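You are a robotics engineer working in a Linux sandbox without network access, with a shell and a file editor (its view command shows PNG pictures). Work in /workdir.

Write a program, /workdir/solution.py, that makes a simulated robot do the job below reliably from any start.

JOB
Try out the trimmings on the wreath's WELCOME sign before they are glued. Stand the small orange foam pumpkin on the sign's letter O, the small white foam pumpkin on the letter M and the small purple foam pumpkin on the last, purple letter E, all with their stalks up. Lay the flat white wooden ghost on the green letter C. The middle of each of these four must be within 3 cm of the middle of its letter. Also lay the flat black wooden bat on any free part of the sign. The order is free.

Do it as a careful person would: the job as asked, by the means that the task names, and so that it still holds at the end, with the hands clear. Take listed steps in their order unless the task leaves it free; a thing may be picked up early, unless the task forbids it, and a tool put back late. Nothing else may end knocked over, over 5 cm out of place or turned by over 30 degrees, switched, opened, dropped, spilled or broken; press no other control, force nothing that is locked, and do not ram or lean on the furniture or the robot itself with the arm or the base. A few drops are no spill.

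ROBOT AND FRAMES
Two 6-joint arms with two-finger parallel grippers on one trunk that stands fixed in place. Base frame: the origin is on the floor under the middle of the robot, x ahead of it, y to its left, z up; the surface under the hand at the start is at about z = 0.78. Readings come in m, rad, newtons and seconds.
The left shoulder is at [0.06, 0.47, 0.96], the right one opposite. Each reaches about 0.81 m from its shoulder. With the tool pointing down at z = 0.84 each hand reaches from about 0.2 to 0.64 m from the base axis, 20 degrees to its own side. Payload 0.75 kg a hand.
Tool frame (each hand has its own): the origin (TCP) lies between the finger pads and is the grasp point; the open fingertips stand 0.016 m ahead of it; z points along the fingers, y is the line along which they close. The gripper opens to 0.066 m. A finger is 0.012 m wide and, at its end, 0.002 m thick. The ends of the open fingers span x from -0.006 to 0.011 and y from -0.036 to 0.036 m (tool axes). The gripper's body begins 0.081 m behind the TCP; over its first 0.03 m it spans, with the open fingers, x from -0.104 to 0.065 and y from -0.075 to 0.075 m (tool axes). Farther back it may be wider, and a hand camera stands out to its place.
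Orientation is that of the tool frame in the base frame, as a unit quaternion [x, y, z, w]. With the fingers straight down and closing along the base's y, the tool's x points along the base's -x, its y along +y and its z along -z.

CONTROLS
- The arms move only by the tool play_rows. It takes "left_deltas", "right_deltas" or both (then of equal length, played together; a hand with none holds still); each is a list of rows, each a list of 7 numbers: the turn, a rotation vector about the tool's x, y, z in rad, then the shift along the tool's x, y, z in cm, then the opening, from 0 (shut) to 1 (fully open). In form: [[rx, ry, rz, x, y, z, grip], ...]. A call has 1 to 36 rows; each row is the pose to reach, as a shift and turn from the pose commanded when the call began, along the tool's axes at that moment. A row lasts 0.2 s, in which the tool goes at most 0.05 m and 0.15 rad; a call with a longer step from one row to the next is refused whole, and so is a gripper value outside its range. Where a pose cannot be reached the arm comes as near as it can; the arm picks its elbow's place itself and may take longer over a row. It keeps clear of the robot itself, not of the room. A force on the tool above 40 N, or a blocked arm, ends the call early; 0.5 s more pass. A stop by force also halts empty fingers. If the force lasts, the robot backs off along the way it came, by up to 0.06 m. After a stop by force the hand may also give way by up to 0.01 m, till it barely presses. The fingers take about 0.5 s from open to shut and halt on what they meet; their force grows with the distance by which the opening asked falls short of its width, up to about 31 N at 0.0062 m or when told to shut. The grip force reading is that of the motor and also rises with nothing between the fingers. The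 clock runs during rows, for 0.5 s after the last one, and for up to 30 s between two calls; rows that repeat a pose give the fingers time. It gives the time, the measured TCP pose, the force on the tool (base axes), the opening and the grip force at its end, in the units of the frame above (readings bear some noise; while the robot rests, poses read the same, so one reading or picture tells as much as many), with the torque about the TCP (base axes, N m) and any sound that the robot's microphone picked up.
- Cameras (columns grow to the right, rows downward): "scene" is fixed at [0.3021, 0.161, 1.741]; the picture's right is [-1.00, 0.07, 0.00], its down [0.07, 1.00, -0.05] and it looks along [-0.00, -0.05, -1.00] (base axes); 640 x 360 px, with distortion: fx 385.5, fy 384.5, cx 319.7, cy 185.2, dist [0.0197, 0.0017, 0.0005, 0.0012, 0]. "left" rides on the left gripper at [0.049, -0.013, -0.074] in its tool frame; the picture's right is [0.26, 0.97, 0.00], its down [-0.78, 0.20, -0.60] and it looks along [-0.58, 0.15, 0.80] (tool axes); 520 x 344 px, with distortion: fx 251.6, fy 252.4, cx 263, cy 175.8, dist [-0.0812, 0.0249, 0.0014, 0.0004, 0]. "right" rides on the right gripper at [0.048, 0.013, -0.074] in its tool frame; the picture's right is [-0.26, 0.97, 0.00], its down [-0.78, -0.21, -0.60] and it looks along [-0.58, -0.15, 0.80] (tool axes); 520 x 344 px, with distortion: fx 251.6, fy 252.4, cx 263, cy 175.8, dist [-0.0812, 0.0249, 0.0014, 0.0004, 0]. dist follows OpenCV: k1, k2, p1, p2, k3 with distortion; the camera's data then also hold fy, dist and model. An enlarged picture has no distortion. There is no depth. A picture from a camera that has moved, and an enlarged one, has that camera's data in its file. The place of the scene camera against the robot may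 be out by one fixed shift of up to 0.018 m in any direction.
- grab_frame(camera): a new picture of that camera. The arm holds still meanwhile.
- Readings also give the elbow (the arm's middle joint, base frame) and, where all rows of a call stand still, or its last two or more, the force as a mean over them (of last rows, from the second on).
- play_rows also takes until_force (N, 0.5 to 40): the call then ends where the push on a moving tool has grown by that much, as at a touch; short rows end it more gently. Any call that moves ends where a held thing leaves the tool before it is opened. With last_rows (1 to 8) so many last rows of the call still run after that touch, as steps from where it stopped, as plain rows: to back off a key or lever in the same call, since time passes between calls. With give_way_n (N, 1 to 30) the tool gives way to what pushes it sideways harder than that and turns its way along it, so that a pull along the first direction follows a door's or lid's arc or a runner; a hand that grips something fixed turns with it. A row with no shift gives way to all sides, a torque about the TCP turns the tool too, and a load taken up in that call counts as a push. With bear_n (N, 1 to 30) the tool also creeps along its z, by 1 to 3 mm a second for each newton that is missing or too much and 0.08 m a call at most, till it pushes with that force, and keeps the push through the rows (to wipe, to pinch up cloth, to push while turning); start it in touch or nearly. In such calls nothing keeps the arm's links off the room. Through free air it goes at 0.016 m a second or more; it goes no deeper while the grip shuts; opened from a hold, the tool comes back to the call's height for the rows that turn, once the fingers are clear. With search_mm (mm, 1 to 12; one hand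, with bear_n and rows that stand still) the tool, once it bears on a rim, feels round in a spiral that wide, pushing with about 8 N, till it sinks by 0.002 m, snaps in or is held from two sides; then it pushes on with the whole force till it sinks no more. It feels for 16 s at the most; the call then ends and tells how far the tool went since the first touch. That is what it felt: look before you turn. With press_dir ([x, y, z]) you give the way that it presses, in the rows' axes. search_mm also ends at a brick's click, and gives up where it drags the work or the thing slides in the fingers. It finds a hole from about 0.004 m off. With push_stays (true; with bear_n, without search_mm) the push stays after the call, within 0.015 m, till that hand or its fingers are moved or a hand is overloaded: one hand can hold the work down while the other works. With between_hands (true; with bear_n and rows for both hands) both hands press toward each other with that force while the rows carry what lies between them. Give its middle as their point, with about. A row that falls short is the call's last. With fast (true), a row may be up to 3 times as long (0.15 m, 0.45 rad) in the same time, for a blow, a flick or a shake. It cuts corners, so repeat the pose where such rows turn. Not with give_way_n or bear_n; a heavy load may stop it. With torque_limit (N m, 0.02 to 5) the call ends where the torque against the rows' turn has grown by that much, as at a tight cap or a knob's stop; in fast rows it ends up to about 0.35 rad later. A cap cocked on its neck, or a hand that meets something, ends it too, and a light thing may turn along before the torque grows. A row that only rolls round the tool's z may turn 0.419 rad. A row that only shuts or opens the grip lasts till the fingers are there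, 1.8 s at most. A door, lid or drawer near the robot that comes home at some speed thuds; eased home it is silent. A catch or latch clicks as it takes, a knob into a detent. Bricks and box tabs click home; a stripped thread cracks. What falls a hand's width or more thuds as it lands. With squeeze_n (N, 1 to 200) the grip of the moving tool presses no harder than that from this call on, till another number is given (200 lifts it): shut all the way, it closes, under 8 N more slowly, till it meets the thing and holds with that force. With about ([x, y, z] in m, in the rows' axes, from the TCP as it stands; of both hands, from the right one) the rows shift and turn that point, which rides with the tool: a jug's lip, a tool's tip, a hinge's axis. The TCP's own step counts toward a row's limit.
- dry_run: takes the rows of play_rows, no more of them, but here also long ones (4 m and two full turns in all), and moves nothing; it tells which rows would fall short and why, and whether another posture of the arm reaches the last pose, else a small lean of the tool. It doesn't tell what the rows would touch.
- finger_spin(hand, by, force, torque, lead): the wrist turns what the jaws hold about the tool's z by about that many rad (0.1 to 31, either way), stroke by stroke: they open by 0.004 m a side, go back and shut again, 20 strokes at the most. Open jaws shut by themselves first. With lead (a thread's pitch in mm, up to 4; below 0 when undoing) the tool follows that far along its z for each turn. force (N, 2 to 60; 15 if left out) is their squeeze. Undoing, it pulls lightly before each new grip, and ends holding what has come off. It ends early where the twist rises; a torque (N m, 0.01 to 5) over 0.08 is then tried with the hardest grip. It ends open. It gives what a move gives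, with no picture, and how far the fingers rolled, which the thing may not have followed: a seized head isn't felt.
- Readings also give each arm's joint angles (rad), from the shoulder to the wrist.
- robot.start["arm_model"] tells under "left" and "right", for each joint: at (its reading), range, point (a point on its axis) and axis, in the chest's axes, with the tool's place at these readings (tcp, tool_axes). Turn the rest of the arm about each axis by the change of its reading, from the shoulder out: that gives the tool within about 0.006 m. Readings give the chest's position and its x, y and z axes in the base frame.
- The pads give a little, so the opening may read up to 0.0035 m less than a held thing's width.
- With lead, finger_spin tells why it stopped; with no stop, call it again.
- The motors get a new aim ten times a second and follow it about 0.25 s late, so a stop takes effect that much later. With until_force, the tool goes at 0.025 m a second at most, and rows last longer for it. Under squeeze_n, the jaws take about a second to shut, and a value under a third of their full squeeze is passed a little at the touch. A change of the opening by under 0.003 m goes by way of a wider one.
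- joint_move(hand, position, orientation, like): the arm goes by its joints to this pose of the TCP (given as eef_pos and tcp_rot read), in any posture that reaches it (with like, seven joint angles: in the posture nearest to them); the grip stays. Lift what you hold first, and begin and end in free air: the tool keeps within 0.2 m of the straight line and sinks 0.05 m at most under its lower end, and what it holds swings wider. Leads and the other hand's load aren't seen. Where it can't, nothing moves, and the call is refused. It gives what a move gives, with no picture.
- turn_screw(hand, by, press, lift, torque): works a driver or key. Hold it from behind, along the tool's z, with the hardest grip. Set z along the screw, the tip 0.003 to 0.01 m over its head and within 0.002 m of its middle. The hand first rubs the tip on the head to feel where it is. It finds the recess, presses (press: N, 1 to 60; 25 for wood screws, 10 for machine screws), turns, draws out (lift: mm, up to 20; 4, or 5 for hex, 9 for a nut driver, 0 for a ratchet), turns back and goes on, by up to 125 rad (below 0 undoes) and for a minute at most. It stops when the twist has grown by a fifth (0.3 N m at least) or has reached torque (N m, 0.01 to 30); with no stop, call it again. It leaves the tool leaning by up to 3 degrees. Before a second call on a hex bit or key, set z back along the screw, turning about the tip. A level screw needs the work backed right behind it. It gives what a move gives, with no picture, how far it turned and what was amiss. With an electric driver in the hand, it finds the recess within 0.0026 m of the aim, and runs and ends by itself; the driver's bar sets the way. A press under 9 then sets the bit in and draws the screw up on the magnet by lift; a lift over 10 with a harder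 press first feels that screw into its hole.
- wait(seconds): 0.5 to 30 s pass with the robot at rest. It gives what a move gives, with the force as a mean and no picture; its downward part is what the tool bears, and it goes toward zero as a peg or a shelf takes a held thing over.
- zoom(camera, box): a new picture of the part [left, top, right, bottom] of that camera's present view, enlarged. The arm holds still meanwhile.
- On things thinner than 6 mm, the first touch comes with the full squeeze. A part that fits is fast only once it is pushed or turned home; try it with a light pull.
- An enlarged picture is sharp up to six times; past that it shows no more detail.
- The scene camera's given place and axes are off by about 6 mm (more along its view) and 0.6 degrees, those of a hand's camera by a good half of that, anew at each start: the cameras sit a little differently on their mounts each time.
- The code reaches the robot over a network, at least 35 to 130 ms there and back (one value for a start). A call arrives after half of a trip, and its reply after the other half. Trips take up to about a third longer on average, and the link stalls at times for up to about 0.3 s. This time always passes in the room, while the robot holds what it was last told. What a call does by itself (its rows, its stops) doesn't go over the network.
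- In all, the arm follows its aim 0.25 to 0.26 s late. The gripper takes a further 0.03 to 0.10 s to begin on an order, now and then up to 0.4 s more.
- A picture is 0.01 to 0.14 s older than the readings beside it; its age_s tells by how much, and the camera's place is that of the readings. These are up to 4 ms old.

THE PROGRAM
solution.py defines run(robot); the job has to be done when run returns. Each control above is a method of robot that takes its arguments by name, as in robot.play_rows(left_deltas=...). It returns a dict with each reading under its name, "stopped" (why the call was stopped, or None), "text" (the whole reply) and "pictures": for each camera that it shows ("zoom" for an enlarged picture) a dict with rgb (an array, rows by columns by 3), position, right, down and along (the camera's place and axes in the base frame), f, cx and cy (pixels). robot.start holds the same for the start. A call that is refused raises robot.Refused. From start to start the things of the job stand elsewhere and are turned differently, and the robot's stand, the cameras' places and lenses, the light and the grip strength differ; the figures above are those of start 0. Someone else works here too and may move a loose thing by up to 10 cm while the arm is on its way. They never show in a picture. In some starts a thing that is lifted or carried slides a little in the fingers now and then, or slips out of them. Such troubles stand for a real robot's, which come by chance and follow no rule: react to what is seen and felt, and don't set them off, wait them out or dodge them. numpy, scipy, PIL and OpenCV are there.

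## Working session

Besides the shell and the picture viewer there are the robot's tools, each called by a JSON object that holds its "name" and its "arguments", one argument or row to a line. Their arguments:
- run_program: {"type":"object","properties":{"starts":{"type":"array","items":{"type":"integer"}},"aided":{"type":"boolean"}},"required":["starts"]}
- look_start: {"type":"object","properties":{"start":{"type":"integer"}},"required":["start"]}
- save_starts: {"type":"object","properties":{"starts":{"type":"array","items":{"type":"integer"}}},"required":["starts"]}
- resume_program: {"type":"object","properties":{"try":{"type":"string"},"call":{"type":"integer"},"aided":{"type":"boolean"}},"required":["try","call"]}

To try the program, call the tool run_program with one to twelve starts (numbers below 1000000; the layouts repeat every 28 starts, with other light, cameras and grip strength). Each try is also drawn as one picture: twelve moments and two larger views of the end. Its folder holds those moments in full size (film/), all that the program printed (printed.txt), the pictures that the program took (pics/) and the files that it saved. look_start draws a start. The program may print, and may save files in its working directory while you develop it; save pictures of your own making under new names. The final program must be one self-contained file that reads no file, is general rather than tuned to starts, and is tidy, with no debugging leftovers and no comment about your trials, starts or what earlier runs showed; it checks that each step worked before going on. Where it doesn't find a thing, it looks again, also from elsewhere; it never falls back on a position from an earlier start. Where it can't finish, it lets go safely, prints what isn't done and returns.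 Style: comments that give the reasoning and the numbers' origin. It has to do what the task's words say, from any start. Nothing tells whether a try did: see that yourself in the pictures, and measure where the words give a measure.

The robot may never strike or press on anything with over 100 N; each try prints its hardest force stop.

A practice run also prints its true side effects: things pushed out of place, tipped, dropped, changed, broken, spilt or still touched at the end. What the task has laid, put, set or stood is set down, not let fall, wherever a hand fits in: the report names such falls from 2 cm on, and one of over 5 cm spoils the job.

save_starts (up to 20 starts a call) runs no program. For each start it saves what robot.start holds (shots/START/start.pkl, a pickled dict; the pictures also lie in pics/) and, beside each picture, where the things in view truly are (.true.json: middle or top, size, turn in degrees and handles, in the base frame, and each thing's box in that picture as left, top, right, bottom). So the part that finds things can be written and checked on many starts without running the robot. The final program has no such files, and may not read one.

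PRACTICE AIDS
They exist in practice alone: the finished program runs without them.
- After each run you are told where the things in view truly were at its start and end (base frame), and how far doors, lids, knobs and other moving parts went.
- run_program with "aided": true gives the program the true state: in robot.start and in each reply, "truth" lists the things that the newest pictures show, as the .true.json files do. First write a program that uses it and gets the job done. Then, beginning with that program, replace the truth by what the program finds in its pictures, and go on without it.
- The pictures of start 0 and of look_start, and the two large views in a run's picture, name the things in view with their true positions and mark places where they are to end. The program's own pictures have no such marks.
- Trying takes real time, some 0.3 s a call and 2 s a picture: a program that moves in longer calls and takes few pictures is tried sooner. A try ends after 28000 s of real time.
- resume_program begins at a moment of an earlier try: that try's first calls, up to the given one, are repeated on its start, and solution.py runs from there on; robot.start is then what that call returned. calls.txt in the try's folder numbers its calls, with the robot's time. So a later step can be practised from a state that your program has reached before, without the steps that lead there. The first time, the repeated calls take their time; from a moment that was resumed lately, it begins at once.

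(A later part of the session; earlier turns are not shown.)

View /workdir/m.png

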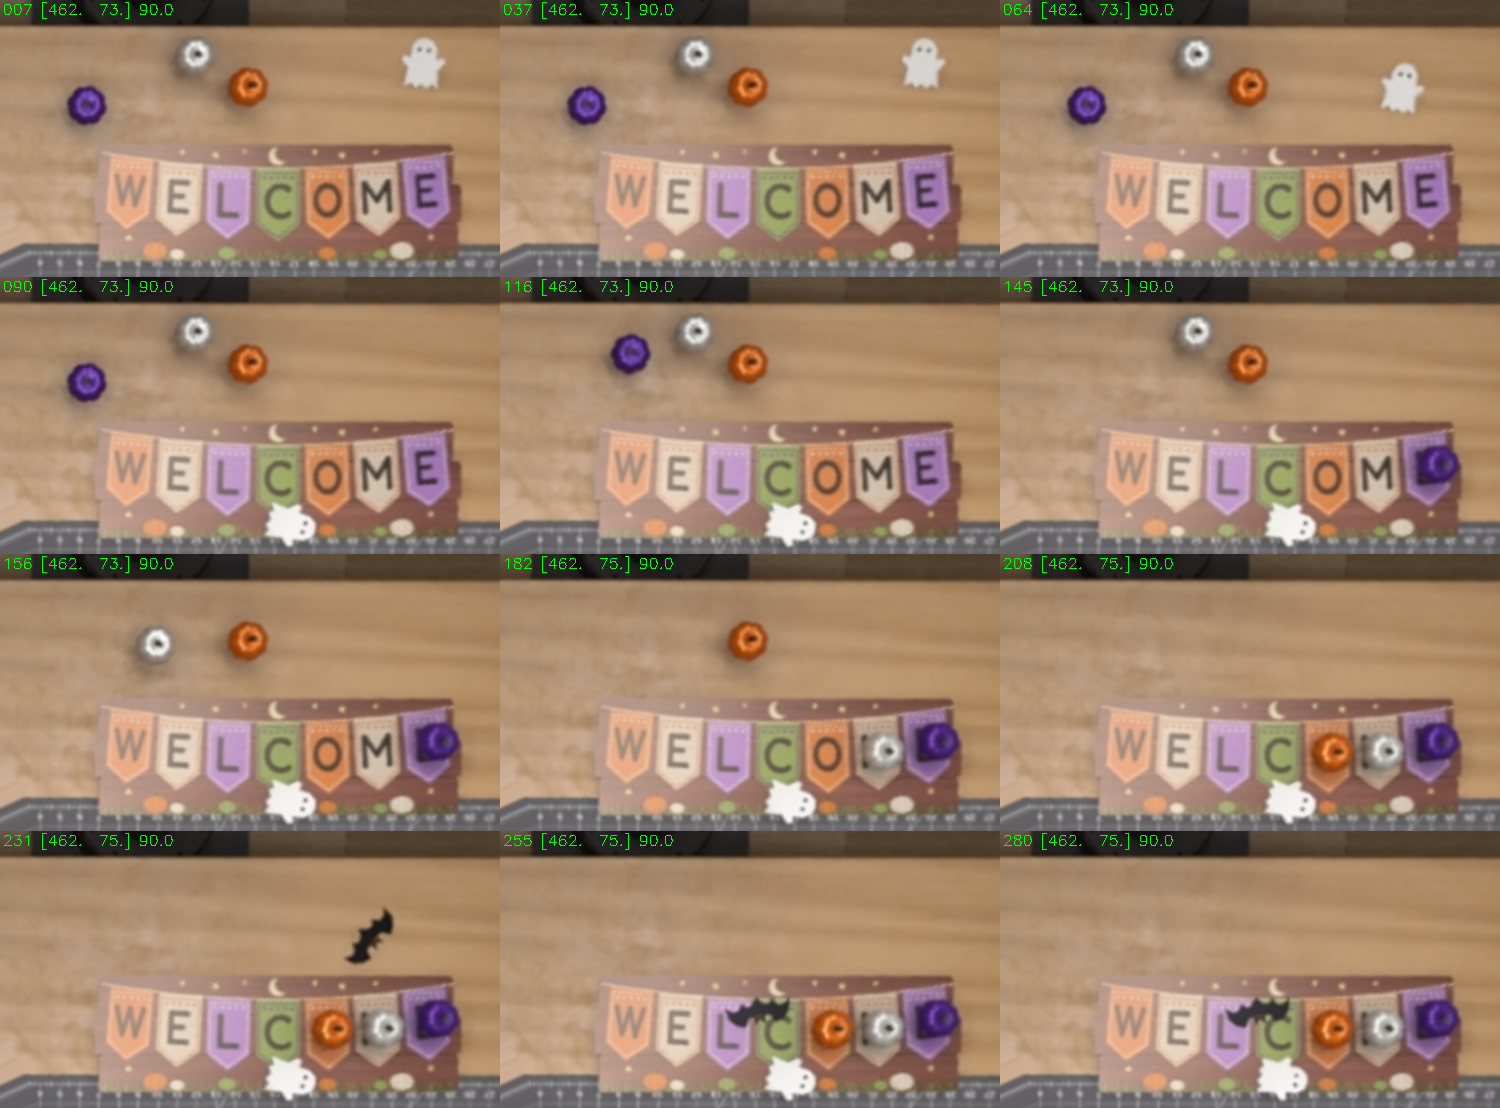

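```bash
cd /workdir && ls runs/026_start164 runs/026_start164/film; sed -n '60,82p' runs/026_start164/calls.txt | cut -c1-260; tail -32 runs/026_start164/calls.txt | cut -c1-220; cat dev/p4_debug.py dev/x_lean.py dev/build.sh dev/sol.py; ls runs/026_start164/pics | tail -40 | tr '\n' ' '
```

```text
runs/026_start164:
calls.txt
film
film.png
pics
printed.txt
solution.py

runs/026_start164/film:
00_0s.png
01_21s.png
02_79s.png
03_114s.png
04_145s.png
05_190s.png
06_267s.png
07_311s.png
08_378s.png
09_434s.png
10_531s.png
11_580s.png
60 139.8 s grab_frame
61 142.0 s play_rows
62 143.8 s play_rows
63 144.8 s play_rows
64 145.8 s play_rows
65 146.8 s play_rows
66 148.8 s play_rows
67 152.7 s play_rows
68 154.3 s play_rows
69 155.9 s play_rows
70 158.3 s play_rows
71 159.2 s joint_move
72 165.3 s play_rows
73 165.4 s grab_frame
74 165.5 s zoom
75 165.6 s zoom
76 165.7 s zoom
77 165.8 s zoom
78 165.9 s zoom
79 190.3 s play_rows
80 190.4 s grab_frame
81 192.4 s play_rows
82 192.5 s grab_frame
223 524.2 s play_rows
224 530.4 s play_rows
225 530.5 s grab_frame
226 530.6 s zoom
227 530.8 s zoom
228 530.9 s zoom
229 531.0 s zoom
230 531.1 s zoom
231 548.2 s play_rows
232 548.3 s grab_frame
233 550.4 s play_rows
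234 551.8 s play_rows
235 553.2 s play_rows
236 553.3 s grab_frame
237 555.3 s play_rows
238 556.9 s play_rows
239 558.4 s play_rows
240 560.2 s play_rows
241 561.2 s play_rows
242 562.2 s play_rows
243 565.2 s play_rows
244 566.8 s play_rows
245 568.8 s play_rows
246 571.2 s play_rows
247 573.0 s play_rows
248 579.1 s play_rows
249 579.2 s grab_frame
250 579.3 s zoom
251 579.4 s zoom
252 579.5 s zoom
253 579.7 s zoom
254 579.8 s zoom


import pickle, time
np.set_printoptions(precision=1, suppress=True, linewidth=200)
_LOG, _TXT, _VIEWS, _STATE = [], [], {}, {}
def debug(kind, *a):
    if kind == "find":
        view, name, area, known, found = a[:5]
        found = sorted(found, key=lambda t: (t is not a[-1], -t.score))
        if id(view.rgb) not in _VIEWS:
            _VIEWS[id(view.rgb)] = (view, dict(vars(view), rgb=cv2.imencode(".jpg", view.rgb, [cv2.IMWRITE_JPEG_QUALITY, 97, cv2.IMWRITE_JPEG_SAMPLING_FACTOR, cv2.IMWRITE_JPEG_SAMPLING_FACTOR_444])[1], usable=cv2.imencode(".png", view.usable)[1]))
        _LOG.append((_VIEWS[id(view.rgb)][1], name, area, {k: dict(vars(v)) for k, v in known.items()}, [dict(vars(f)) for f in found], _STATE.get("truth")))
        f = found[0]
        _TXT.append("  find#%d %s %s %s yaw %.0f score %.2f/%.2f %s" % (len(_LOG) - 1, "S" if view.position[2] > 1.4 else "H", name, 1000 * f.xy, f.yaw / DEG, f.score, max([g.score for g in found if length(g.xy - f.xy) > .02 and getattr(g, "same", 0) <= 0.6], default=0), "up %d tilt %.0f same %.2f" % (f.tilt == 0, f.tilt / DEG, getattr(f, "same", 0))))
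    elif kind == "move":
        arm, aim, lead = a
        u = np.array([1000] * 3 + [1 / DEG] * 2)
        _TXT.append("    move %s %s err %s lead %s F %s t %s dir %s wp %.0f" % (arm.side[0], (aim * u).round(), (arm.aim() - arm.within_reach(aim)) * u, (1000 * lead).round(), arm.read("contact_force"), arm.reading["clock"], arm.rising, arm.joints()[4] / DEG))
    elif kind == "cues":
        _STATE["cues"] = a
    elif kind == "same":
        a[0].same = a[1]
    elif kind == "nudge":
        arm, rise = a
        _TXT.append("    nudge %.1f at %s ez %.1f F %s T %s" % (1000 * rise, 1000 * arm.aim()[:3], 1000 * arm.read("eef_pos")[2], arm.read("contact_force"), arm.read("wrist_torque")))
    elif kind == "cal":
        arm, fit, n = a
        _TXT.append("cal %s n %d %s\n   res %s tips %s" % (arm.side, n, (1000 * fit.x).round(), np.abs(fit.fun[:6 * n]).reshape(-1, 6).max(axis=1), fit.fun[6 * n:6 * n + 4]))
    elif kind == "grip":
        arm, name, aim = a
        _TXT.append("  grip %s w %.1f f %s off %s F %s t %s" % (name, 1000 * arm.read("gripper_width"), arm.read("finger_force"), 1000 * (arm.aim() - aim)[:3], arm.read("contact_force"), arm.reading["clock"]))
        if _STATE.get("pics"): arm.look()
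    elif kind == "plan":
        name, cost, arm, pick, relay = a
        _TXT.append("plan %s cost %.1f %s %s relay %s" % (name, cost, arm and arm.side, arm and pick * ([1000] * 3 + [1 / DEG] * 2), relay and relay.side or False))
    else:
        _TXT.append("  %s %s" % (kind, " ".join(map(str, a))))
class _Spy:
    def __init__(self, r): self._r = r
    def __getattr__(self, n):
        f = getattr(self._r, n)
        if n in ("start", "Refused"): return f
        def g(**k):
            r = f(**k)
            if r.get("pictures"): _STATE["truth"] = r.get("truth")
            odd = [l for l in r["text"].split("\n") if not l.startswith(("clock", "left_", "right_", "chest", "stops so far", "left joints allow", "right joints allow", "taken")) and "times; it has" not in l]
            if odd or r["stopped"]: _TXT.append("!! %s t %s" % ([o.split("(the readings")[0].split("; the commanded")[0] for o in odd], r.get("clock")))
            return r
        return g
_run = run
def run(robot):
    _STATE["pics"] = PICS
    try:
        _run(_Spy(robot))
    finally:
        open("out.txt", "w").write("\n".join(_TXT) + "\n")
        pickle.dump(_LOG, open("log.pkl", "wb"))

def _run(robot):
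    job = Job(robot)
    for arm in job.arms: arm.park()
    survey = job.survey()
    name = "ghost"
    arm = min(job.arms, key=lambda a: length(job.things[name].xy - a.shoulder()[:2]))
    arm.calibrate(survey, job.things["sign"])
    LEAST_SCORE["ghost"] = 0.55
    for lean, squeeze in ((20, 5), (20, 10), (0, 5), (0, 20), (10, 5), (10, 20), (28, 5), (20, 3), (20, 20), (15, 7)):
        try:
            cost, pick = plan_pick(arm, job.things[name], job.others(name), lean * DEG)
            pick = job.line_up(arm, name, pick)
            arm.opening = opening_for(name)
            arm.go(backed_off(pick, 0.012), within=0.002, speed=0.08)
            arm.move(pick + [0, 0, 0.001, 0, 0], speed=0.04)
            arm.touch_down(pick[2] - 0.008)
            arm.grip(0.0, squeeze_n=squeeze)
            debug("grip", arm, name, pick)
            low = arm.aim()
            arm.go(low + [0, 0, 0.015, 0, 0], speed=0.1)
            arm.go(low + [0, 0.02, 0.015, 0.5, 0], low + [0, 0, 0.015, 0, 0], speed=0.1)
            debug("grip", arm, name, pick)
            arm.look()
            debug("RESULT", lean, squeeze, job.holds(arm, name))
            arm.move(low + [0, 0, 0.001, 0, 0], speed=0.04)
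        except Setback as e:
            debug("RESULT", lean, squeeze, str(e)[:70])
        arm.grip(opening_for(name))
        arm.go(arm.aim() + [0, 0, HOVER, 0, 0], within=0.03, speed=0.08)
        arm.opening = FULL_OPENING
        if not arm.command_known:
            tcp, axes = arm.chain(arm.joints())[:2]
            arm.reading = robot.joint_move(hand=arm.side, position=tcp.tolist(), like=list(arm.read("joint angles")), orientation=Rotation.from_matrix(axes).as_quat().tolist())
            arm.command, arm.command_known = (tcp, axes), True
cd /workdir; cat dev/p1_see.py dev/p2_arm.py dev/p3_job.py dev/p4_debug.py > solution.py; echo "PICS=${1:-0}" >> solution.py; python3 -c "import solution"; cp solution.py dev/sol.py
"""Set three foam pumpkins, a wooden ghost and a wooden bat on the WELCOME sign.

The work goes in rounds. With both arms parked the scene camera surveys the table;
one trimming that is not in its place is then fetched, and the next survey checks
the result. So a missed grip, a slip or a thing moved by someone else only costs
another round.

All places are kept as the scene camera sees them. Each arm is fitted to that frame
by matching its hand camera's pictures to the survey, which takes out the errors of
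the camera mounts and of the joint readings together. Units are m, rad and N.
"""
from dataclasses import dataclass, replace
from itertools import product

import cv2
import numpy as np
from scipy.optimize import least_squares
from scipy.spatial.transform import Rotation

DEG = np.pi / 180


def symmetric(right_half_mm):
    """A closed outline in metres from its right half in millimetres."""
    half = np.array(right_half_mm) / 1000
    return np.vstack([half, half[::-1] * [-1, 1]])


def turned(points, yaw):
    c, s = np.cos(yaw), np.sin(yaw)
    return np.asarray(points) @ np.array([[c, s], [-s, c]])


def wrapped(angle):
    return (angle + np.pi) % (2 * np.pi) - np.pi


def length(vectors):
    return np.linalg.norm(vectors, axis=-1)


# ---------------------------------------------------------------------------
# The things. Sizes and outlines are measured on enlarged views from above.
# ---------------------------------------------------------------------------

TABLE = 0.78
SIGN_FACE = TABLE + 0.004       # 3 mm board, one edge resting on the 2 mm cutting mat
WORK_AREA = np.array([[0.14, -0.66], [0.74, 0.66]])     # what the two hands can reach

SIGN_HALF = np.array([0.230, 0.075])    # of its shortest plank; own x runs from W to E
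# The seven pennants of W, E, L, C, O, M, E hang from a sagging string.
LETTERS = np.array([(0.0645 * k, 0.001 + 0.0015 * k * k) for k in range(-3, 4)])
PENNANT = symmetric([(28, 42), (28, -28), (0, -51)])
PENNANTS = [at + turned(PENNANT, 0.03 * (k - 3)) for k, at in enumerate(LETTERS)]
# How each pennant differs from the brown board in green, red/green and blue/green.
ORANGE, CREAM, PURPLE, GREEN = (1, 1, -1), (1, -1, 0), (1, 0, 1), (1, -1, -1)
PENNANT_TINTS = np.array([ORANGE, CREAM, PURPLE, GREEN, ORANGE, CREAM, PURPLE])

PLY = 0.003                     # thickness of ghost and bat
OUTLINES = {
    "ghost": symmetric([(0, 32), (9, 30), (16, 20), (17, 6), (26, 8), (28, 2), (19, -8),
                        (22, -31), (13, -26), (7, -32), (0, -27.5)]),
    "bat": symmetric([(2, 12), (6, 17.5), (7, 7), (14, 7.5), (20, 18.5), (31, 14.5),
                      (40, 4.5), (42, -10.5), (34, -5), (26.5, -5), (20, -13.5),
                      (14, -8), (7, -10), (0, -18.5)]),
}
CIRCLE = np.array([turned([1, 0], angle) for angle in np.arange(0, 360, 15) * DEG])
PUMPKIN_RADIUS = 0.025
PUMPKIN_MIDDLE = 0.020          # height of its widest girth
# Body and stalk as stacks of rings: their radius, and their height over that middle.
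BODY = [(0.011 + 0.0133 * np.cos(a), 0.018 * np.sin(a)) for a in np.arange(-90, 91, 15) * DEG]
STALK = np.array([(0.004, 0.015), (0.004, 0.029)])
RESTS = np.array([0, 49, 89]) * DEG     # the tilts at which a pumpkin can lie still
PUMPKINS = ("purple pumpkin", "white pumpkin", "orange pumpkin")

# Spread by 2 mm a letter, the pumpkins leave the fingers more room.
GOALS = {name: LETTERS[3 + k] + [0.002 * k, 0]
         for k, name in enumerate(("ghost", *PUMPKINS[::-1]))}
# Unless something is in the way, the ghost goes on while the sign is bare, then the
# pumpkins from the end inward, so that each has one tall neighbour at most.
TRIMMINGS = ("ghost", *PUMPKINS, "bat")


@dataclass
class Thing:
    """Something that rests on a floor, the table or the sign. A pumpkin's stalk is off
    the vertical by `tilt`, toward the heading `yaw`."""
    name: str
    xy: np.ndarray
    yaw: float
    tilt: float
    floor: float
    score: float

    def to_world(self, points):
        return self.xy + turned(points, self.yaw)

    def to_own(self, points):
        return turned(points - self.xy, -self.yaw)

    def rim(self):
        return self.to_world(OUTLINES.get(self.name, PUMPKIN_RADIUS * CIRCLE))

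    def inset(self, points):
        """How far points lie inside its edge, or its box if it is flat; negative outside."""
        if self.name in PUMPKINS:
            return PUMPKIN_RADIUS - length(points - self.xy)
        half = SIGN_HALF if self.name == "sign" else OUTLINES[self.name].max(axis=0)
        return (half - np.abs(self.to_own(points))).min(axis=-1)


# ---------------------------------------------------------------------------
# Seeing
# ---------------------------------------------------------------------------

@dataclass
class View:
    """A picture with its lens, its camera's pose and a mask of the usable pixels."""
    rgb: np.ndarray
    lens: np.ndarray
    dist: np.ndarray
    position: np.ndarray
    axes: np.ndarray
    usable: np.ndarray

    @classmethod
    def of(cls, picture):
        lens = np.array([[picture["f"], 0, picture["cx"]],
                         [0, picture.get("fy", picture["f"]), picture["cy"]], [0, 0, 1.0]])
        axes = np.array([picture["right"], picture["down"], picture["along"]]).T
        return cls(picture["rgb"], lens, np.array(picture.get("dist", np.zeros(5)), float),
                   np.array(picture["position"]), Rotation.from_matrix(axes).as_matrix(),
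                   np.ones(picture["rgb"].shape[:2], np.uint8))

    def project(self, points):
        local = (points - self.position) @ self.axes
        depth = np.maximum(local[..., 2], 0.3 * length(local))  # keeps the rear out of view
        x, y = local[..., 0] / depth, local[..., 1] / depth
        k1, k2, p1, p2, k3 = self.dist
        r = x * x + y * y
        gain = 1 + r * (k1 + r * (k2 + r * k3))
        bent = np.stack([x * gain + 2 * p1 * x * y + p2 * (r + 2 * x * x),
                         y * gain + 2 * p2 * x * y + p1 * (r + 2 * y * y)], axis=-1)
        return bent * np.diag(self.lens)[:2] + self.lens[:2, 2]

    def cast(self, points, z):
        """Where the rays through these points meet the level plane at height z."""
        rays = points - self.position
        return (self.position + rays * ((z - self.position[2]) / rays[:, 2])[:, None])[:, :2]

    def from_above(self, xy, z):
        """The picture laid on a grid of places at height z, and where it is valid."""
        pixels = self.project(lifted(xy, z)).astype(np.float32)
        image = cv2.remap(self.rgb, pixels, None, cv2.INTER_LINEAR,
                          borderMode=cv2.BORDER_REPLICATE)
        return image.astype(np.float32), cv2.remap(self.usable, pixels, None, cv2.INTER_NEAREST)


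def lifted(xy, z):
    return np.concatenate([xy, np.broadcast_to(z, xy.shape[:-1])[..., None]], axis=-1)


def grid(area, step):
    (x0, y0), (x1, y1) = area
    return np.stack(np.meshgrid(np.arange(x0, x1, step), np.arange(y0, y1, step)), axis=-1)


def around(xy, reach):
    return np.array([xy - reach, xy + reach])


def blurred(image, sigma):
    return cv2.GaussianBlur(image, (0, 0), sigma)


def stencil(outline, step, reach=None):
    """A filled outline as a kernel whose middle is the outline's origin."""
    size = 2 * int((reach or np.abs(outline).max()) / step + 2) + 1
    fine = np.zeros((4 * size, 4 * size), np.uint8)
    cv2.fillPoly(fine, [np.round(4 * outline / step + 2 * size - 0.5).astype(np.int32)], 255)
    return cv2.resize(fine, (size, size), interpolation=cv2.INTER_AREA).astype(np.float32) / 255


def summed(field, kernel):
    return cv2.filter2D(field.astype(np.float32), -1, kernel, borderType=cv2.BORDER_CONSTANT)


def girth(outline):
    return length(outline - np.roll(outline, 1, axis=0)).sum()


def log_colours(view, xy, z):
    """Red, green and blue as logarithms, so that edges look alike in any light."""
    image, valid = view.from_above(xy, z)
    # The 12 grey levels keep the grain of black parts from counting as colour.
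    return np.log(blurred(image, 1.0) + 12).transpose(2, 0, 1), valid


def inflow(channel, valid, faint):
    """A field whose sum inside an outline, over the outline's length, is the share of
< truncated lines 370-1237 >
...   if self.sign:
                return view
        raise Setback("the sign is not to be seen")

    def search(self, name):
        """Look for a trimming with the hand cameras: where it was, then all over the table."""
        spots = [self.expected[name]] if name in self.expected else []
        # From 0.22 m up, the view between the fingers is a strip of about 0.25 by 0.1 m.
        spots += [np.array([x, y]) for y in np.arange(-0.55, 0.6, 0.1) for x in (0.28, 0.48)]
        for spot in spots:
            arm, idle = self.arms if spot[1] > 0 else self.arms[::-1]
            idle.park()
            yaw = arm.heading(spot)
            back = min(0.07, length(spot - arm.shoulder()[:2]) - 0.2)
            arm.travel(np.r_[spot - turned([back, 0], yaw), TABLE + 0.22, yaw, 0], within=0.05)
            if self.find(arm.look(), name, around(spot, 0.2)):
                return
        raise Setback("it is not to be seen")

    def in_place(self, name):
        thing = self.things.get(name)
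        if not thing or thing.tilt:
            return False
        if name in GOALS:
            return length(self.sign.to_own(thing.xy) - GOALS[name]) < NEAR_ENOUGH
        return self.surroundings(name).free_room(thing.rim(), SIGN_FACE) > 0

    def line_up(self, grasp):
        """Come down over the thing in two stages, with the hand camera keeping it in line;
        give the grasp as last seen. At 0.04 m the tips are still above a pumpkin's body."""
        arm, name, lean = grasp.arm, grasp.thing.name, grasp.aim[4]
        surroundings = self.surroundings(name)
        planned, _ = surroundings.plan_pick(arm, grasp.thing, lean, like=grasp)
        arm.travel(backed_off(grasp.aim, HOVER), within=0.005)
        height = HOVER
        for _ in range(7):
            thing = self.find(arm.look(), name, around(grasp.thing.xy, 0.15))
            if not thing:
                raise Setback("it is no longer where it was")
            cost, grasp = surroundings.plan_pick(arm, thing, lean, like=grasp)
            if cost > planned + 8:
                raise Setback("it has to be taken another way")
            gap = backed_off(grasp.aim, height) - arm.aim()
            if length(gap[:3]) > 0.01 or abs(gap[3]) > 8 * DEG:
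                height = HOVER
                arm.travel(backed_off(grasp.aim, height), within=0.005)
            elif height == HOVER:
                height, arm.opening = 0.04, grasp.opening
                arm.go(backed_off(grasp.aim, height), within=0.003, speed=0.08)
            else:
                return grasp
        raise Setback("it does not stay put")

    @staticmethod
    def come_down(grasp):
        """Lower the fingers to where they are to close."""
        arm, aim = grasp.arm, grasp.aim
        if grasp.thing.name in PINCHES:
            # Only tips that touch the floor catch a 3 mm edge.
            arm.go(backed_off(aim, 0.012), within=0.0025, speed=0.08)
            arm.move(backed_off(aim, 0.002), speed=0.04)
            arm.touch_down(aim[2] - 0.006)
        else:
            arm.move(aim, speed=0.06)
        if arm.aim()[2] > aim[2] + 0.008:
            raise Setback("the fingers met something on the way down")

    def pick_up(self, grasp):
        """Close the fingers on the thing; give the grasp as it has turned out."""
        arm, aim = grasp.arm, grasp.aim
        self.come_down(grasp)
        # 12 N hardly dent the foam; tips on the floor also have its friction to overcome.
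        arm.grip(0.0, squeeze_n=22 if grasp.thing.name in PINCHES else 12)
        debug("grip", arm, grasp.thing.name, aim)
        if not self.holds(grasp):
            raise Setback("the fingers missed it")
        # Across its girth a pumpkin reads 44 to 49 mm, from top to bottom less.
        upright = grasp.thing.name in PUMPKINS and not grasp.thing.tilt
        if upright and arm.read("gripper_width") < 0.0425:
            raise Setback("it rolled over in the fingers")
        return replace(grasp, aim=np.r_[aim[:2], arm.aim()[2], aim[3:]])

    @staticmethod
    def holds(grasp):
        """Fingers that have shut far past the thing's width hold a stalk or a tip at most."""
        arm = grasp.arm
        return (arm.opening == 0 and "left the tool" not in arm.reading["text"]
                and 0.6 * grasp.width < arm.read("gripper_width") < grasp.width + 0.008)

    def carry(self, grasp, relay):
        """Bring the held thing to just above its place."""
        arm = grasp.arm
        for _ in range(3):
            surroundings = self.surroundings(grasp.thing.name)
            cost, place = surroundings.plan_place(grasp, relay)
            if not np.isfinite(cost):
                raise Setback("its place has got out of reach")
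            arm.go(*surroundings.plan_carry(grasp, arm.aim(), place), within=0.004, speed=0.1)
            debug("grip", arm, grasp.thing.name, place)
            if not self.holds(grasp):
                raise Setback("it slipped out of the fingers")
            if not self.follow_sign():
                return

    def follow_sign(self):
        """Tell whether the sign has been moved; if so, note where it and its load now are.
        The arm hides only a part of it."""
        old, new = self.sign, find_sign(self.overview(), around(self.sign.xy, 0.36), radius=0.12)
        if not (new and has_moved(old, new)):
            return False
        for thing in self.things.values():
            if thing.floor > TABLE:
                self.things[thing.name] = replace(thing, xy=new.to_world(old.to_own(thing.xy)),
                                                  yaw=thing.yaw + new.yaw - old.yaw)
        self.sign = new
        return True

    def set_down(self, grasp):
        """Lower the held thing onto what is below it."""
        arm, here = grasp.arm, grasp.arm.aim()
        load = here[:3] + grasp.load(*here[3:])
        self.expected[grasp.thing.name] = load[0, :2]
        floor = SIGN_FACE if self.sign.inset(load[:, :2]).max() > 0 else TABLE
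        rest = here[2] + floor - load[:, 2].min()
        if grasp.thing.name in PINCHES:
            # Fingertips that opened while touching the sign would drag it along.
            arm.move(np.r_[here[:2], rest + 0.003, here[3:]], speed=0.05)
        else:
            # It may have slid down in the fingers, so the last of the way is felt for.
            arm.move(np.r_[here[:2], rest + 0.006, here[3:]], speed=0.05)
            arm.touch_down(rest - 0.006)

    def let_go(self, grasp):
        """Set down what the hand may hold, open the fingers and draw back."""
        arm = grasp.arm
        try:
            if self.holds(grasp):
                self.set_down(grasp)
            else:                       # clear of the floor, the tips cannot catch on the sign
                arm.move(backed_off(arm.aim(), 0.008), speed=0.05)
        finally:
            arm.grip(grasp.opening)
            debug("grip", arm, grasp.thing.name, arm.aim())
            arm.go(arm.aim() + [0, 0, HOVER, 0, 0], within=0.03, speed=0.08)

    def fetch(self, grasp, relay):
        """Move one trimming. However that goes, the hand ends empty and above the things."""
        name = grasp.thing.name
        self.tries[name] += 1
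        try:
            grasp = self.line_up(grasp)
            try:
                grasp = self.pick_up(grasp)
                self.carry(grasp, relay)
            finally:
                self.let_go(grasp)
        except Setback as setback:
            print(f"Fetching the {name}: {setback}")
            self.failed[name].append(grasp)

    def clear_hands(self):
        for arm in self.arms:
            for _ in range(3):
                try:
                    arm.park()
                    break
                except Setback as setback:
                    print(f"Parking the {arm.side} hand: {setback}")

    def calibrate(self):
        """Fit both arms to a survey during which the sign has stayed put; give the next."""
        view = self.survey()
        self.bare_sign, self.edge = (view, self.sign), table_edge(view, self.sign)
        debug("edge", self.edge)
        for _ in range(3):
            sign, fitted = self.sign, True
            for arm in self.arms:
                try:
                    arm.calibrate(view, sign)
                except Setback as setback:
                    print(f"Calibrating the {arm.side} arm: {setback}")
                    fitted = False
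                self.clear_hands()
            view = self.survey()
            if fitted and not has_moved(sign, self.sign):
                return view
        raise Setback("the arms cannot be fitted to the survey")

    def next_move(self, names):
        """The grasp and relay for the trimming whose turn it is, unless that one is hemmed
        in (a cost over 7) or has failed again and again."""
        best = np.inf, None, None
        for name in names:
            turn = 0.5 * TRIMMINGS.index(name) + max(0, self.tries[name] - 3)
            if turn < best[0]:
                cost, grasp, relay = self.surroundings(name).plan_move(self.arms, self.things[name])
                debug("plan", name, cost, grasp and grasp.arm, grasp and grasp.aim, relay)
                best = cheapest([best, (turn + max(0, cost - 7), grasp, relay)])
        return best[1:]

    def take_stock(self, view):
        """Find the trimmings in the survey, and search for those that it does not show."""
        for name in TRIMMINGS:
            self.find(view, name, WORK_AREA)
        for name in TRIMMINGS:
            if name not in self.things and self.tries[name] < MOST_TRIES:
                try:
                    self.search(name)
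                except Setback as setback:
                    print(f"Looking for the {name}: {setback}")
                    self.tries[name] += 3       # which allows for three searches in vain
                self.clear_hands()

    def work(self):
        """Go round by round till all is in place, or what is left is out of reach."""
        view = self.calibrate()
        while True:
            self.take_stock(view)
            wanted = [name for name in self.left_to_do() if self.tries[name] < MOST_TRIES]
            in_sight = [name for name in wanted if name in self.things]
            grasp, relay = self.next_move(in_sight)
            if grasp:
                self.fetch(grasp, relay)
            elif in_sight == wanted:
                return
            view = self.survey()

    def left_to_do(self):
        return [name for name in TRIMMINGS if not self.in_place(name)]


def run(robot):
    job = Job(robot)
    try:
        job.work()
    except (Setback, robot.Refused) as trouble:
        print(f"Stopping: {trouble}")
        job.clear_hands()
    left = job.left_to_do()
    print("Not in place: " + ", ".join(left) if left else "All five trimmings are in place.")


import pickle, time
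np.set_printoptions(precision=1, suppress=True, linewidth=200)
_LOG, _TXT, _VIEWS, _STATE = [], [], {}, {}
def debug(kind, *a):
    if kind == "find":
        view, name, area, known, found = a[:5]
        found = sorted(found, key=lambda t: (t is not a[-1], -t.score))
        if id(view.rgb) not in _VIEWS:
            _VIEWS[id(view.rgb)] = (view, dict(vars(view), rgb=cv2.imencode(".jpg", view.rgb, [cv2.IMWRITE_JPEG_QUALITY, 97, cv2.IMWRITE_JPEG_SAMPLING_FACTOR, cv2.IMWRITE_JPEG_SAMPLING_FACTOR_444])[1], usable=cv2.imencode(".png", view.usable)[1]))
        _LOG.append((_VIEWS[id(view.rgb)][1], name, area, {k: dict(vars(v)) for k, v in known.items()}, [dict(vars(f)) for f in found], _STATE.get("truth")))
        f = found[0]
        _TXT.append("  find#%d %s %s %s yaw %.0f score %.2f/%.2f %s" % (len(_LOG) - 1, "S" if view.position[2] > 1.4 else "H", name, 1000 * f.xy, f.yaw / DEG, f.score, max([g.score for g in found if length(g.xy - f.xy) > .02 and getattr(g, "same", 0) <= 0.6], default=0), "up %d tilt %.0f same %.2f" % (f.tilt == 0, f.tilt / DEG, getattr(f, "same", 0))))
    elif kind == "move":
        arm, aim, lead = a
        u = np.array([1000] * 3 + [1 / DEG] * 2)
        _TXT.append("    move %s %s err %s lead %s F %s t %s dir %s wp %.0f" % (arm.side[0], (aim * u).round(), (arm.aim() - arm.within_reach(aim)) * u, (1000 * lead).round(), arm.read("contact_force"), arm.reading["clock"], arm.rising, arm.joints()[4] / DEG))
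    elif kind == "cues":
        _STATE["cues"] = a
    elif kind == "same":
        a[0].same = a[1]
    elif kind == "nudge":
        arm, rise = a
        _TXT.append("    nudge %.1f at %s ez %.1f F %s T %s" % (1000 * rise, 1000 * arm.aim()[:3], 1000 * arm.read("eef_pos")[2], arm.read("contact_force"), arm.read("wrist_torque")))
    elif kind == "cal":
        arm, fit, n = a
        _TXT.append("cal %s n %d %s\n   res %s tips %s" % (arm.side, n, (1000 * fit.x).round(), np.abs(fit.fun[:6 * n]).reshape(-1, 6).max(axis=1), fit.fun[6 * n:6 * n + 4]))
    elif kind == "grip":
        arm, name, aim = a
        _TXT.append("  grip %s w %.1f f %s off %s F %s t %s" % (name, 1000 * arm.read("gripper_width"), arm.read("finger_force"), 1000 * (arm.aim() - aim)[:3], arm.read("contact_force"), arm.reading["clock"]))
        if _STATE.get("pics"): arm.look()
    elif kind == "plan":
        name, cost, arm, pick, relay = a
        _TXT.append("plan %s cost %.1f %s %s relay %s" % (name, cost, arm and arm.side, arm and pick * ([1000] * 3 + [1 / DEG] * 2), relay and relay.side or False))
    else:
        _TXT.append("  %s %s" % (kind, " ".join(map(str, a))))
class _Spy:
    def __init__(self, r): self._r = r
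    def __getattr__(self, n):
        f = getattr(self._r, n)
        if n in ("start", "Refused"): return f
        def g(**k):
            r = f(**k)
            if r.get("pictures"): _STATE["truth"] = r.get("truth")
            odd = [l for l in r["text"].split("\n") if not l.startswith(("clock", "left_", "right_", "chest", "stops so far", "left joints allow", "right joints allow", "taken")) and "times; it has" not in l]
            if odd or r["stopped"]: _TXT.append("!! %s t %s" % ([o.split("(the readings")[0].split("; the commanded")[0] for o in odd], r.get("clock")))
            return r
        return g
_run = run
def run(robot):
    _STATE["pics"] = PICS
    try:
        _run(_Spy(robot))
    finally:
        open("out.txt", "w").write("\n".join(_TXT) + "\n")
        pickle.dump(_LOG, open("log.pkl", "wb"))
PICS=0
234_zoom.json 234_zoom.png 235_zoom.json 235_zoom.png 236_zoom.json 236_zoom.png 238_left.json 238_left.png 240_left.json 240_left.png 249_scene.json 249_scene.png 255_scene.json 255_scene.png 256_zoom.json 256_zoom.png 257_zoom.json 257_zoom.png 258_zoom.json 258_zoom.png 259_zoom.json 259_zoom.png 260_zoom.json 260_zoom.png 262_left.json 262_left.png 266_left.json 266_left.png 280_scene.json 280_scene.png 281_zoom.json 281_zoom.png 282_zoom.json 282_zoom.png 283_zoom.json 283_zoom.png 284_zoom.json 284_zoom.png 285_zoom.json 285_zoom.png 
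```

View /workdir/runs/026_start164/film.png

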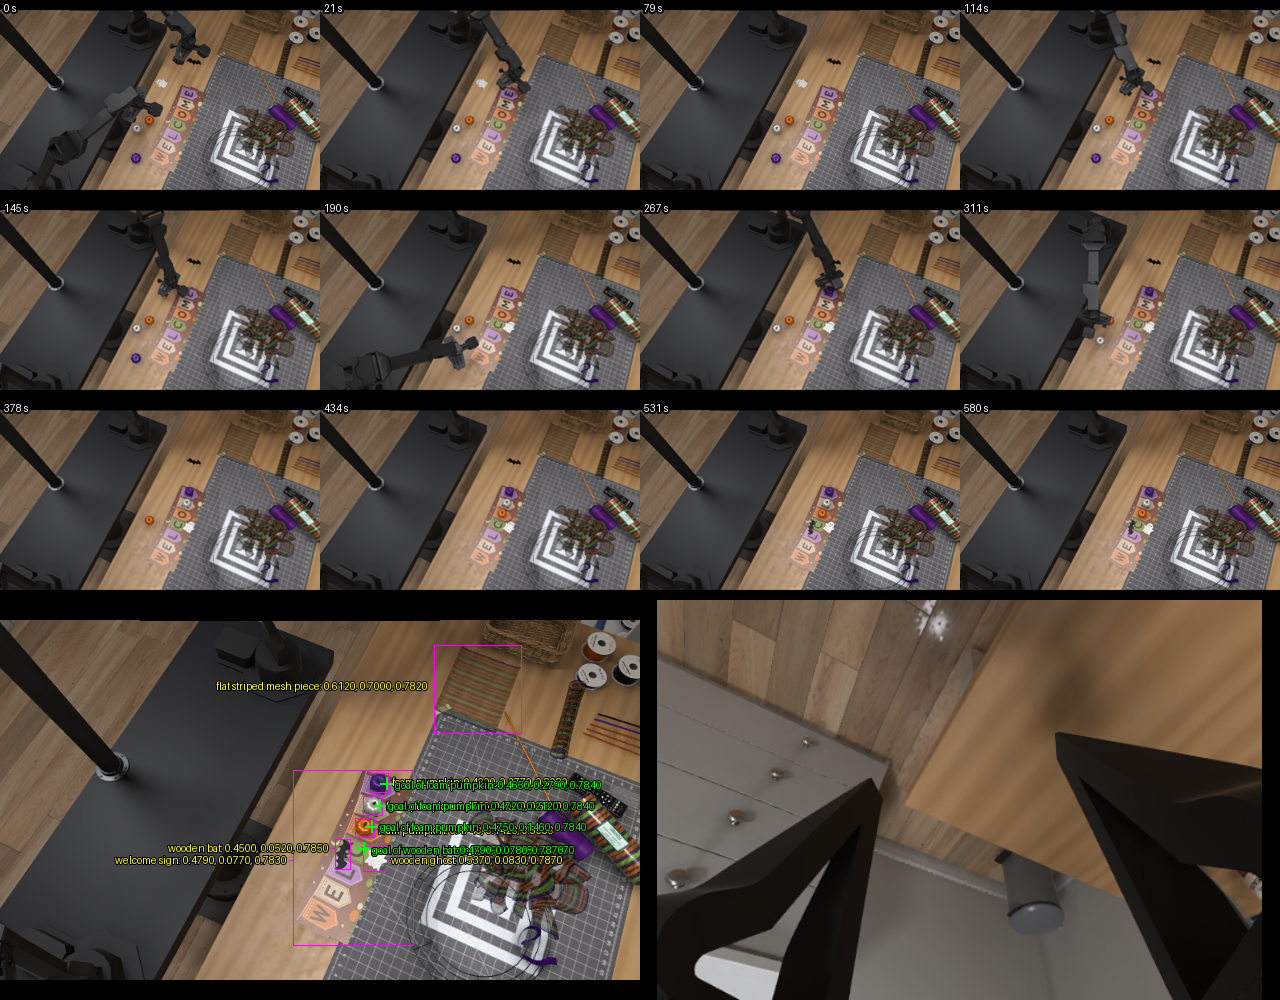

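```bash
cd /workdir && cp solution.py dev/final_v2.py && cat > solution.py <<'E'
def run(robot):
    for k in ("left_eef_pos","left_tcp_rot","left_gripper_width","stopped"): print(k, robot.start.get(k))
    r = robot.grab_frame(camera="left")
    print([t for t in r.get("truth", []) if "ghost" in str(t)])
E
```

```text
(no output)
```

{"name": "resume_program", "arguments": {
  "try": "026_start164",
  "call": 67,
  "aided": true
}}

```text
start 164: the program ran to its end; ended at 153 s after 1 calls; force stops 0; side effects: wooden ghost was let fall 3 cm into its place; picture: runs/027_start164/film.png
truly, at the start (base frame, m): wooden ghost middle [0.298, 0.265, 0.781], turned 85.0 degrees; welcome sign middle [0.479, 0.078, 0.783], turned 90.0 degrees; wooden bat middle [0.412, 0.472, 0.781], turned 9.0 degrees; foam pumpkin middle [0.293, -0.034, 0.804], turned 6.0 degrees; sign face top [0.479, 0.199, 0.784], turned 89.0 degrees; foam pumpkin middle [0.332, 0.034, 0.804], turned 81.0 degrees; foam pumpkin middle [0.356, -0.172, 0.804], turned -81.0 degrees
truly, at the end (base frame, m): wooden ghost middle [0.537, 0.094, 0.787], turned -14.0 degrees; welcome sign middle [0.479, 0.078, 0.783], turned 90.0 degrees; wooden bat middle [0.412, 0.472, 0.781], turned 9.0 degrees; foam pumpkin middle [0.293, -0.034, 0.804], turned 6.0 degrees; sign face top [0.479, 0.199, 0.784], turned 89.0 degrees; foam pumpkin middle [0.332, 0.034, 0.804], turned 81.0 degrees; foam pumpkin middle [0.356, -0.172, 0.804], turned -81.0 degrees; tied mesh curl middle [0.808, 0.105, 0.814], its own corners [[0.821, 0.094, 0.81], [0.82, 0.136, 0.813], [0.804, 0.13, 0.812], [0.793, 0.077, 0.81]], 100% lying open; tied mesh curl middle [0.8, 0.194, 0.832], its own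 corners [[0.797, 0.221, 0.834], [0.83, 0.211, 0.832], [0.822, 0.185, 0.828], [0.771, 0.165, 0.819]], 100% lying open; tied mesh curl middle [0.776, 0.258, 0.824], its own corners [[0.758, 0.318, 0.803], [0.824, 0.231, 0.826], [0.809, 0.216, 0.824], [0.72, 0.272, 0.812]], 82% lying open; tied mesh curl middle [0.818, 0.14, 0.84], its own corners [[0.812, 0.098, 0.825], [0.837, 0.179, 0.834], [0.831, 0.178, 0.832], [0.795, 0.104, 0.826]], 56% lying open; tied mesh curl middle [0.815, 0.17, 0.871], its own corners [[0.781, 0.158, 0.878], [0.821, 0.209, 0.853], [0.838, 0.196, 0.862], [0.803, 0.145, 0.887]], 32% lying open; wreath middle [0.832, 0.037, 0.793], turned -90.0 degrees; tied mesh curl middle [0.857, 0.113, 0.813], its own corners [[0.88, 0.086, 0.795], [0.864, 0.152, 0.809], [0.85, 0.152, 0.81], [0.838, 0.084, 0.808]], 81% lying open; tied mesh curl middle [0.813, 0.267, 0.834], its own corners [[0.816, 0.313, 0.806], [0.829, 0.222, 0.842], [0.825, 0.221, 0.844], [0.804, 0.31, 0.807]], 57% lying open; tied mesh curl middle [0.863, 0.143, 0.858], its own corners [[0.871, 0.103, 0.856], [0.866, 0.183, 0.859], [0.859, 0.183, 0.842], [0.857, 0.103, 0.839]], 60% lying open
left_eef_pos [0.4724, 0.0797, 0.8237]
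left_tcp_rot [0.265, 0.955, -0.018, 0.128]
left_gripper_width 0.0037
stopped stopped in row 15 (left hand): the held thing left the tool; the commanded pose is now the measured one
[{'name': 'wooden ghost', 'centre': [0.537, 0.094, 0.787], 'size': [0.056, 0.064, 0.003], 'yaw': -14.0, 'tilt': 1, 'foot_top_z': [0.785, 0.789]}]
```

```bash
cd /workdir && cp dev/final_v2.py solution.py; sed -n '/^def inflow/,$p' dev/p1_see.py
```

```text
def inflow(channel, valid, faint):
    """A field whose sum inside an outline, over the outline's length, is the share of
    the outline along which the channel rises inward (Gauss's theorem). Slopes below
    `faint` count less, all stronger ones alike, so glare and shade matter little."""
    dy, dx = np.gradient(channel)
    weight = valid / np.sqrt(dx * dx + dy * dy + faint ** 2)
    return -np.gradient(dx * weight, axis=1) - np.gradient(dy * weight, axis=0)


def sign_scores(view, xy, step, yaws):
    (red, green, blue), valid = log_colours(view, xy, SIGN_FACE)
    fields = [inflow(channel, valid, 0.015) for channel in (green, red - green, blue - green)]
    total = np.abs(PENNANT_TINTS).sum() * girth(PENNANT) / step
    for yaw in yaws:
        shapes = np.array([stencil(turned(p, yaw), step, SIGN_HALF[0]) for p in PENNANTS])
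        kernels = np.tensordot(PENNANT_TINTS.T, shapes, 1).astype(np.float32)
        yield sum(summed(field, kernel) for field, kernel in zip(fields, kernels)) / total


def flat_scores(view, name, floor, xy, step, yaws):
    """In blue the ghost is lighter, in red the bat is darker, than wood, sign or mat."""
    (red, _, blue), valid = log_colours(view, xy, floor + PLY)
    field = inflow(blue if name == "ghost" else -red, valid, 0.03)
    outline = OUTLINES[name]
    for yaw in yaws:
        yield summed(field, stencil(turned(outline, yaw), step)) * step / girth(outline)


def foam_colour(name, colours):
    """From 0 to 1, how well each pixel suits this pumpkin. In log ratios, bare wood has
    red/green near 0.3 and green/blue near 0.4; orange foam has twice that, purple foam more
    blue than green. White foam has nearly no tint, and is not black even in deep shade."""
    red, green, blue = colours
    if name == "orange pumpkin":
        margins = red - green - 0.35, green - blue - 0.45
    elif name == "purple pumpkin":
        margins = red - green - 0.1, blue - green - 0.3
    else:
        margins = 0.6 - np.ptp(colours, axis=0), green - np.log(35)
    return np.clip(np.minimum(*margins) / 0.2, 0, 1)


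def pumpkin_scores(view, name, floor, xy, step, yaws, tilt):
    """A pumpkin has the right outline, the right colour within it and a dark stalk."""
    level, middle = floor + PUMPKIN_MIDDLE, xy.mean(axis=(0, 1))
    colours, valid = log_colours(view, xy, level)
    red, green, blue = colours
    foam, lightness = foam_colour(name, colours), red if name == "orange pumpkin" else blue
    # The rim may be lighter or darker than the ground, so edge directions are compared
    # by their doubled angles, as squares of complex numbers.
    slopes = [dx + 1j * dy for dy, dx in map(np.gradient, (green, 3 * (red - blue)))]
    edges = valid * sum(s * s for s in slopes) / (sum(abs(s) ** 2 for s in slopes) + 0.02 ** 2)

    def silhouette(rings, yaw):
        points = np.vstack([lifted(radius * CIRCLE, z) for radius, z in rings])
        points = Rotation.from_euler("ZY", [yaw, tilt]).apply(points) + [*middle, level]
        cast = (view.cast(points, level) - middle).astype(np.float32)
        return stencil(cv2.convexHull(cast)[:, 0], step, 0.055)

    def mean(field, kernel):
        return summed(field * valid, kernel) / max(kernel.sum(), 1)

    for yaw in yaws:
        body, stalk, collar = (silhouette(rings, yaw) for rings in (BODY, STALK, STALK * [3, 1]))
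        dy, dx = np.gradient(blurred(body, 0.7))
        normals = (dx + 1j * dy) ** 2 / (np.hypot(dx, dy) + 1e-6) / np.hypot(dx, dy).sum()
        rim = summed(edges.real, normals.real) + summed(edges.imag, normals.imag)
        # The stalk is bent, and may stand 4 mm off the middle to any side.
        dark = cv2.dilate(mean(lightness, collar - stalk) - mean(lightness, stalk),
                          stencil(0.004 * CIRCLE, step).round().astype(np.uint8))
        debug("cues", rim, dark, mean(foam, body))
        # Glare and the stalk may cover 40 % of the colour; under 30 % of it is no match.
        yield (rim + np.clip(dark, 0, 0.5) / 2) * np.clip(mean(foam, body) / 0.3 - 1, 0, 1)


def matches(view, name, floor, area, step, yaws, tilt=0, count=1, radius=np.inf):
    """The best places for a thing within `radius` of the area's middle."""
    xy = grid(area, step)
    if name == "sign":
        scores = sign_scores(view, xy, step, yaws)
    elif name in OUTLINES:
        scores = flat_scores(view, name, floor, xy, step, yaws)
    else:                               # an upright pumpkin looks alike at any yaw
        scores = pumpkin_scores(view, name, floor, xy, step, yaws if tilt else yaws[:1], tilt)
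    scores = np.array(list(scores))
    scores[:, length(xy - area.mean(axis=0)) > radius] = -1
    for _ in range(count):
        k, row, col = np.unravel_index(scores.argmax(), scores.shape)
        yield Thing(name, xy[row, col], yaws[k], tilt, floor, scores[k, row, col])
        scores[:, length(xy - xy[row, col]) < 0.02] = -1


def find_sign(view, area, radius=np.inf):
    """A coarse search and a fine one. Print that is not the sign scores under 0.25."""
    rough, = matches(view, "sign", TABLE, area, 0.003, np.arange(-180, 180, 2) * DEG,
                     radius=radius)
    sign, = matches(view, "sign", TABLE, around(rough.xy, 0.25), 0.0012,
                    rough.yaw + np.linspace(-1.6, 1.6, 9) * DEG, radius=0.012)
    debug("find", view, "sign", area, {}, [sign])
    return sign if sign.score > 0.25 else None


def candidates(view, name, area, sign, expected, known):
    """The six best matches in the area and the best at the expected place, each refined.
    `known` is the thing as the survey has it, if it does."""
    yaws = np.arange(-180, 180, 8) * DEG
    roughs = list(matches(view, name, TABLE, area, 0.002, yaws, count=6))
    if expected is not None:
        roughs += matches(view, name, TABLE, around(expected, 0.07), 0.002, yaws, radius=0.012)
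    for rough in roughs:
        if name in OUTLINES:
            poses = [(rough.yaw + np.linspace(-6, 6, 9) * DEG, 0)]
        elif known:     # seen at a slant, a stalk that points away looks like one that points up
            poses = [([known.yaw], known.tilt)]
        else:           # even on its side, a pumpkin gets half the score of an upright one
            poses = [(yaws[::3], tilt) for tilt in (RESTS if rough.score > 0.45 else RESTS[:1])]
        floor = SIGN_FACE if sign.inset(rough.xy) > 0 else TABLE
        for pose in poses:
            yield from matches(view, name, floor, around(rough.xy, 0.06), 0.0008, *pose,
                               radius=0.012)


def table_edge(view, sign):
    """The x of the table's near edge: the last step up in brightness before the sign, as
    floor and robot are much darker than the table's top."""
    xy = grid([(WORK_AREA[0, 0], -0.3), (sign.xy[0] - 0.1, 0.4)], 0.001)
    (red, _, _), _ = log_colours(view, xy, TABLE)
    steps = np.median(red[:, 6:] - red[:, :-6], axis=0)
    return xy[0, :-6, 0][steps > 0.2].max(initial=WORK_AREA[0, 0])


def detail(image):
    return blurred(image, 1.0) - blurred(image, 4.0)


def sign_patch(view, sign, spot):
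    """The pattern round a spot in the sign's own frame, as a unit vector."""
    image, valid = view.from_above(sign.to_world(grid(around(spot, 0.024), 0.0015)), SIGN_FACE)
    pattern = (detail(np.log(image + 12)) * valid[..., None]).ravel()
    return pattern / (length(pattern) + 1e-6)


def matched_patches(view, survey, sign, half, search):
    """Pairs of points: where this view puts a patch of the table, and where the survey
    has it. Patch size and search range are in mm."""
    height = view.position[2] - TABLE
    reach = min(1.7 * height, 0.33)     # beyond 60 degrees of slant the view is too coarse
    xy = grid(around(view.position[:2], reach + search / 1000), 0.001)
    on_sign = sign.inset(xy) > -0.005
    z = np.where(on_sign, SIGN_FACE, TABLE + 0.002)     # what else has a pattern is the mat
    (seen, valid), (mapped, _) = view.from_above(xy, z), survey.from_above(xy, z)
    seen, mapped = detail(seen), detail(mapped)
    valid[length(xy - view.position[:2]) > reach] = 0
    valid = cv2.erode(valid, np.ones((2 * half + 3, 2 * half + 3)))
    if search > 12:                     # the mat's grid repeats every 25 mm
        valid[~on_sign] = 0
    here, shifts, wide = [], [], half + search
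    for row, col in np.argwhere(valid[::12, ::12]) * 12:
        patch = seen[row - half:row + half + 1, col - half:col + half + 1]
        if patch.std() < 3:
            continue
        fit = cv2.matchTemplate(mapped[row - wide:row + wide + 1, col - wide:col + wide + 1],
                                patch, cv2.TM_CCOEFF_NORMED)
        v, u = np.unravel_index(fit.argmax(), fit.shape)
        if fit[v, u] > 0.55 and 0 < v < fit.shape[0] - 1 and 0 < u < fit.shape[1] - 1:
            du, dv = ((c - a) / (4 * b - 2 * a - 2 * c + 1e-9)      # a parabola's top
                      for a, b, c in (fit[v, u - 1:u + 2], fit[v - 1:v + 2, u]))
            here.append([*xy[row, col], z[row, col]])
            shifts.append([u + du - search, v + dv - search, 0])
    here = np.reshape(here, (-1, 3))
    return here, here + np.reshape(shifts, (-1, 3)) / 1000


def registered(view, survey, sign):
    """A hand camera's view with the pose at which it agrees with the survey, or None."""
    def moved(change):
        return replace(view, position=view.position + change[:3],
                       axes=Rotation.from_rotvec(change[3:]).as_matrix() @ view.axes)

    def misfit(change):
        other = moved(change)
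        points = other.position + (here - view.position) @ view.axes @ other.axes.T
        gaps = other.cast(points, there[:, 2]) - there[:, :2]
        return np.r_[gaps.ravel() / noise, change[:3] / 0.03, change[3:] / 0.1]

    for half, search, noise in ((20, 60, 0.003), (16, 10, 0.001), (14, 5, 0.0006), (14, 3, 0.0006)):
        here, there = matched_patches(view, survey, sign, half, search)
        if len(here) < 8:
            return None
        shifts = there - here
        alike = length(shifts[:, None] - shifts) < 0.010
        largest = alike[alike.sum(axis=1).argmax()]
        here, there = here[largest], there[largest]
        fit = least_squares(misfit, np.zeros(6), loss="soft_l1", x_scale=0.01)
        view = moved(fit.x)
    good = length(fit.fun[:-6].reshape(-1, 2)) * noise < 0.001
    debug("reg", good.sum(), len(good))
    return view if good.sum() >= 60 and good.mean() > 0.6 else None
```

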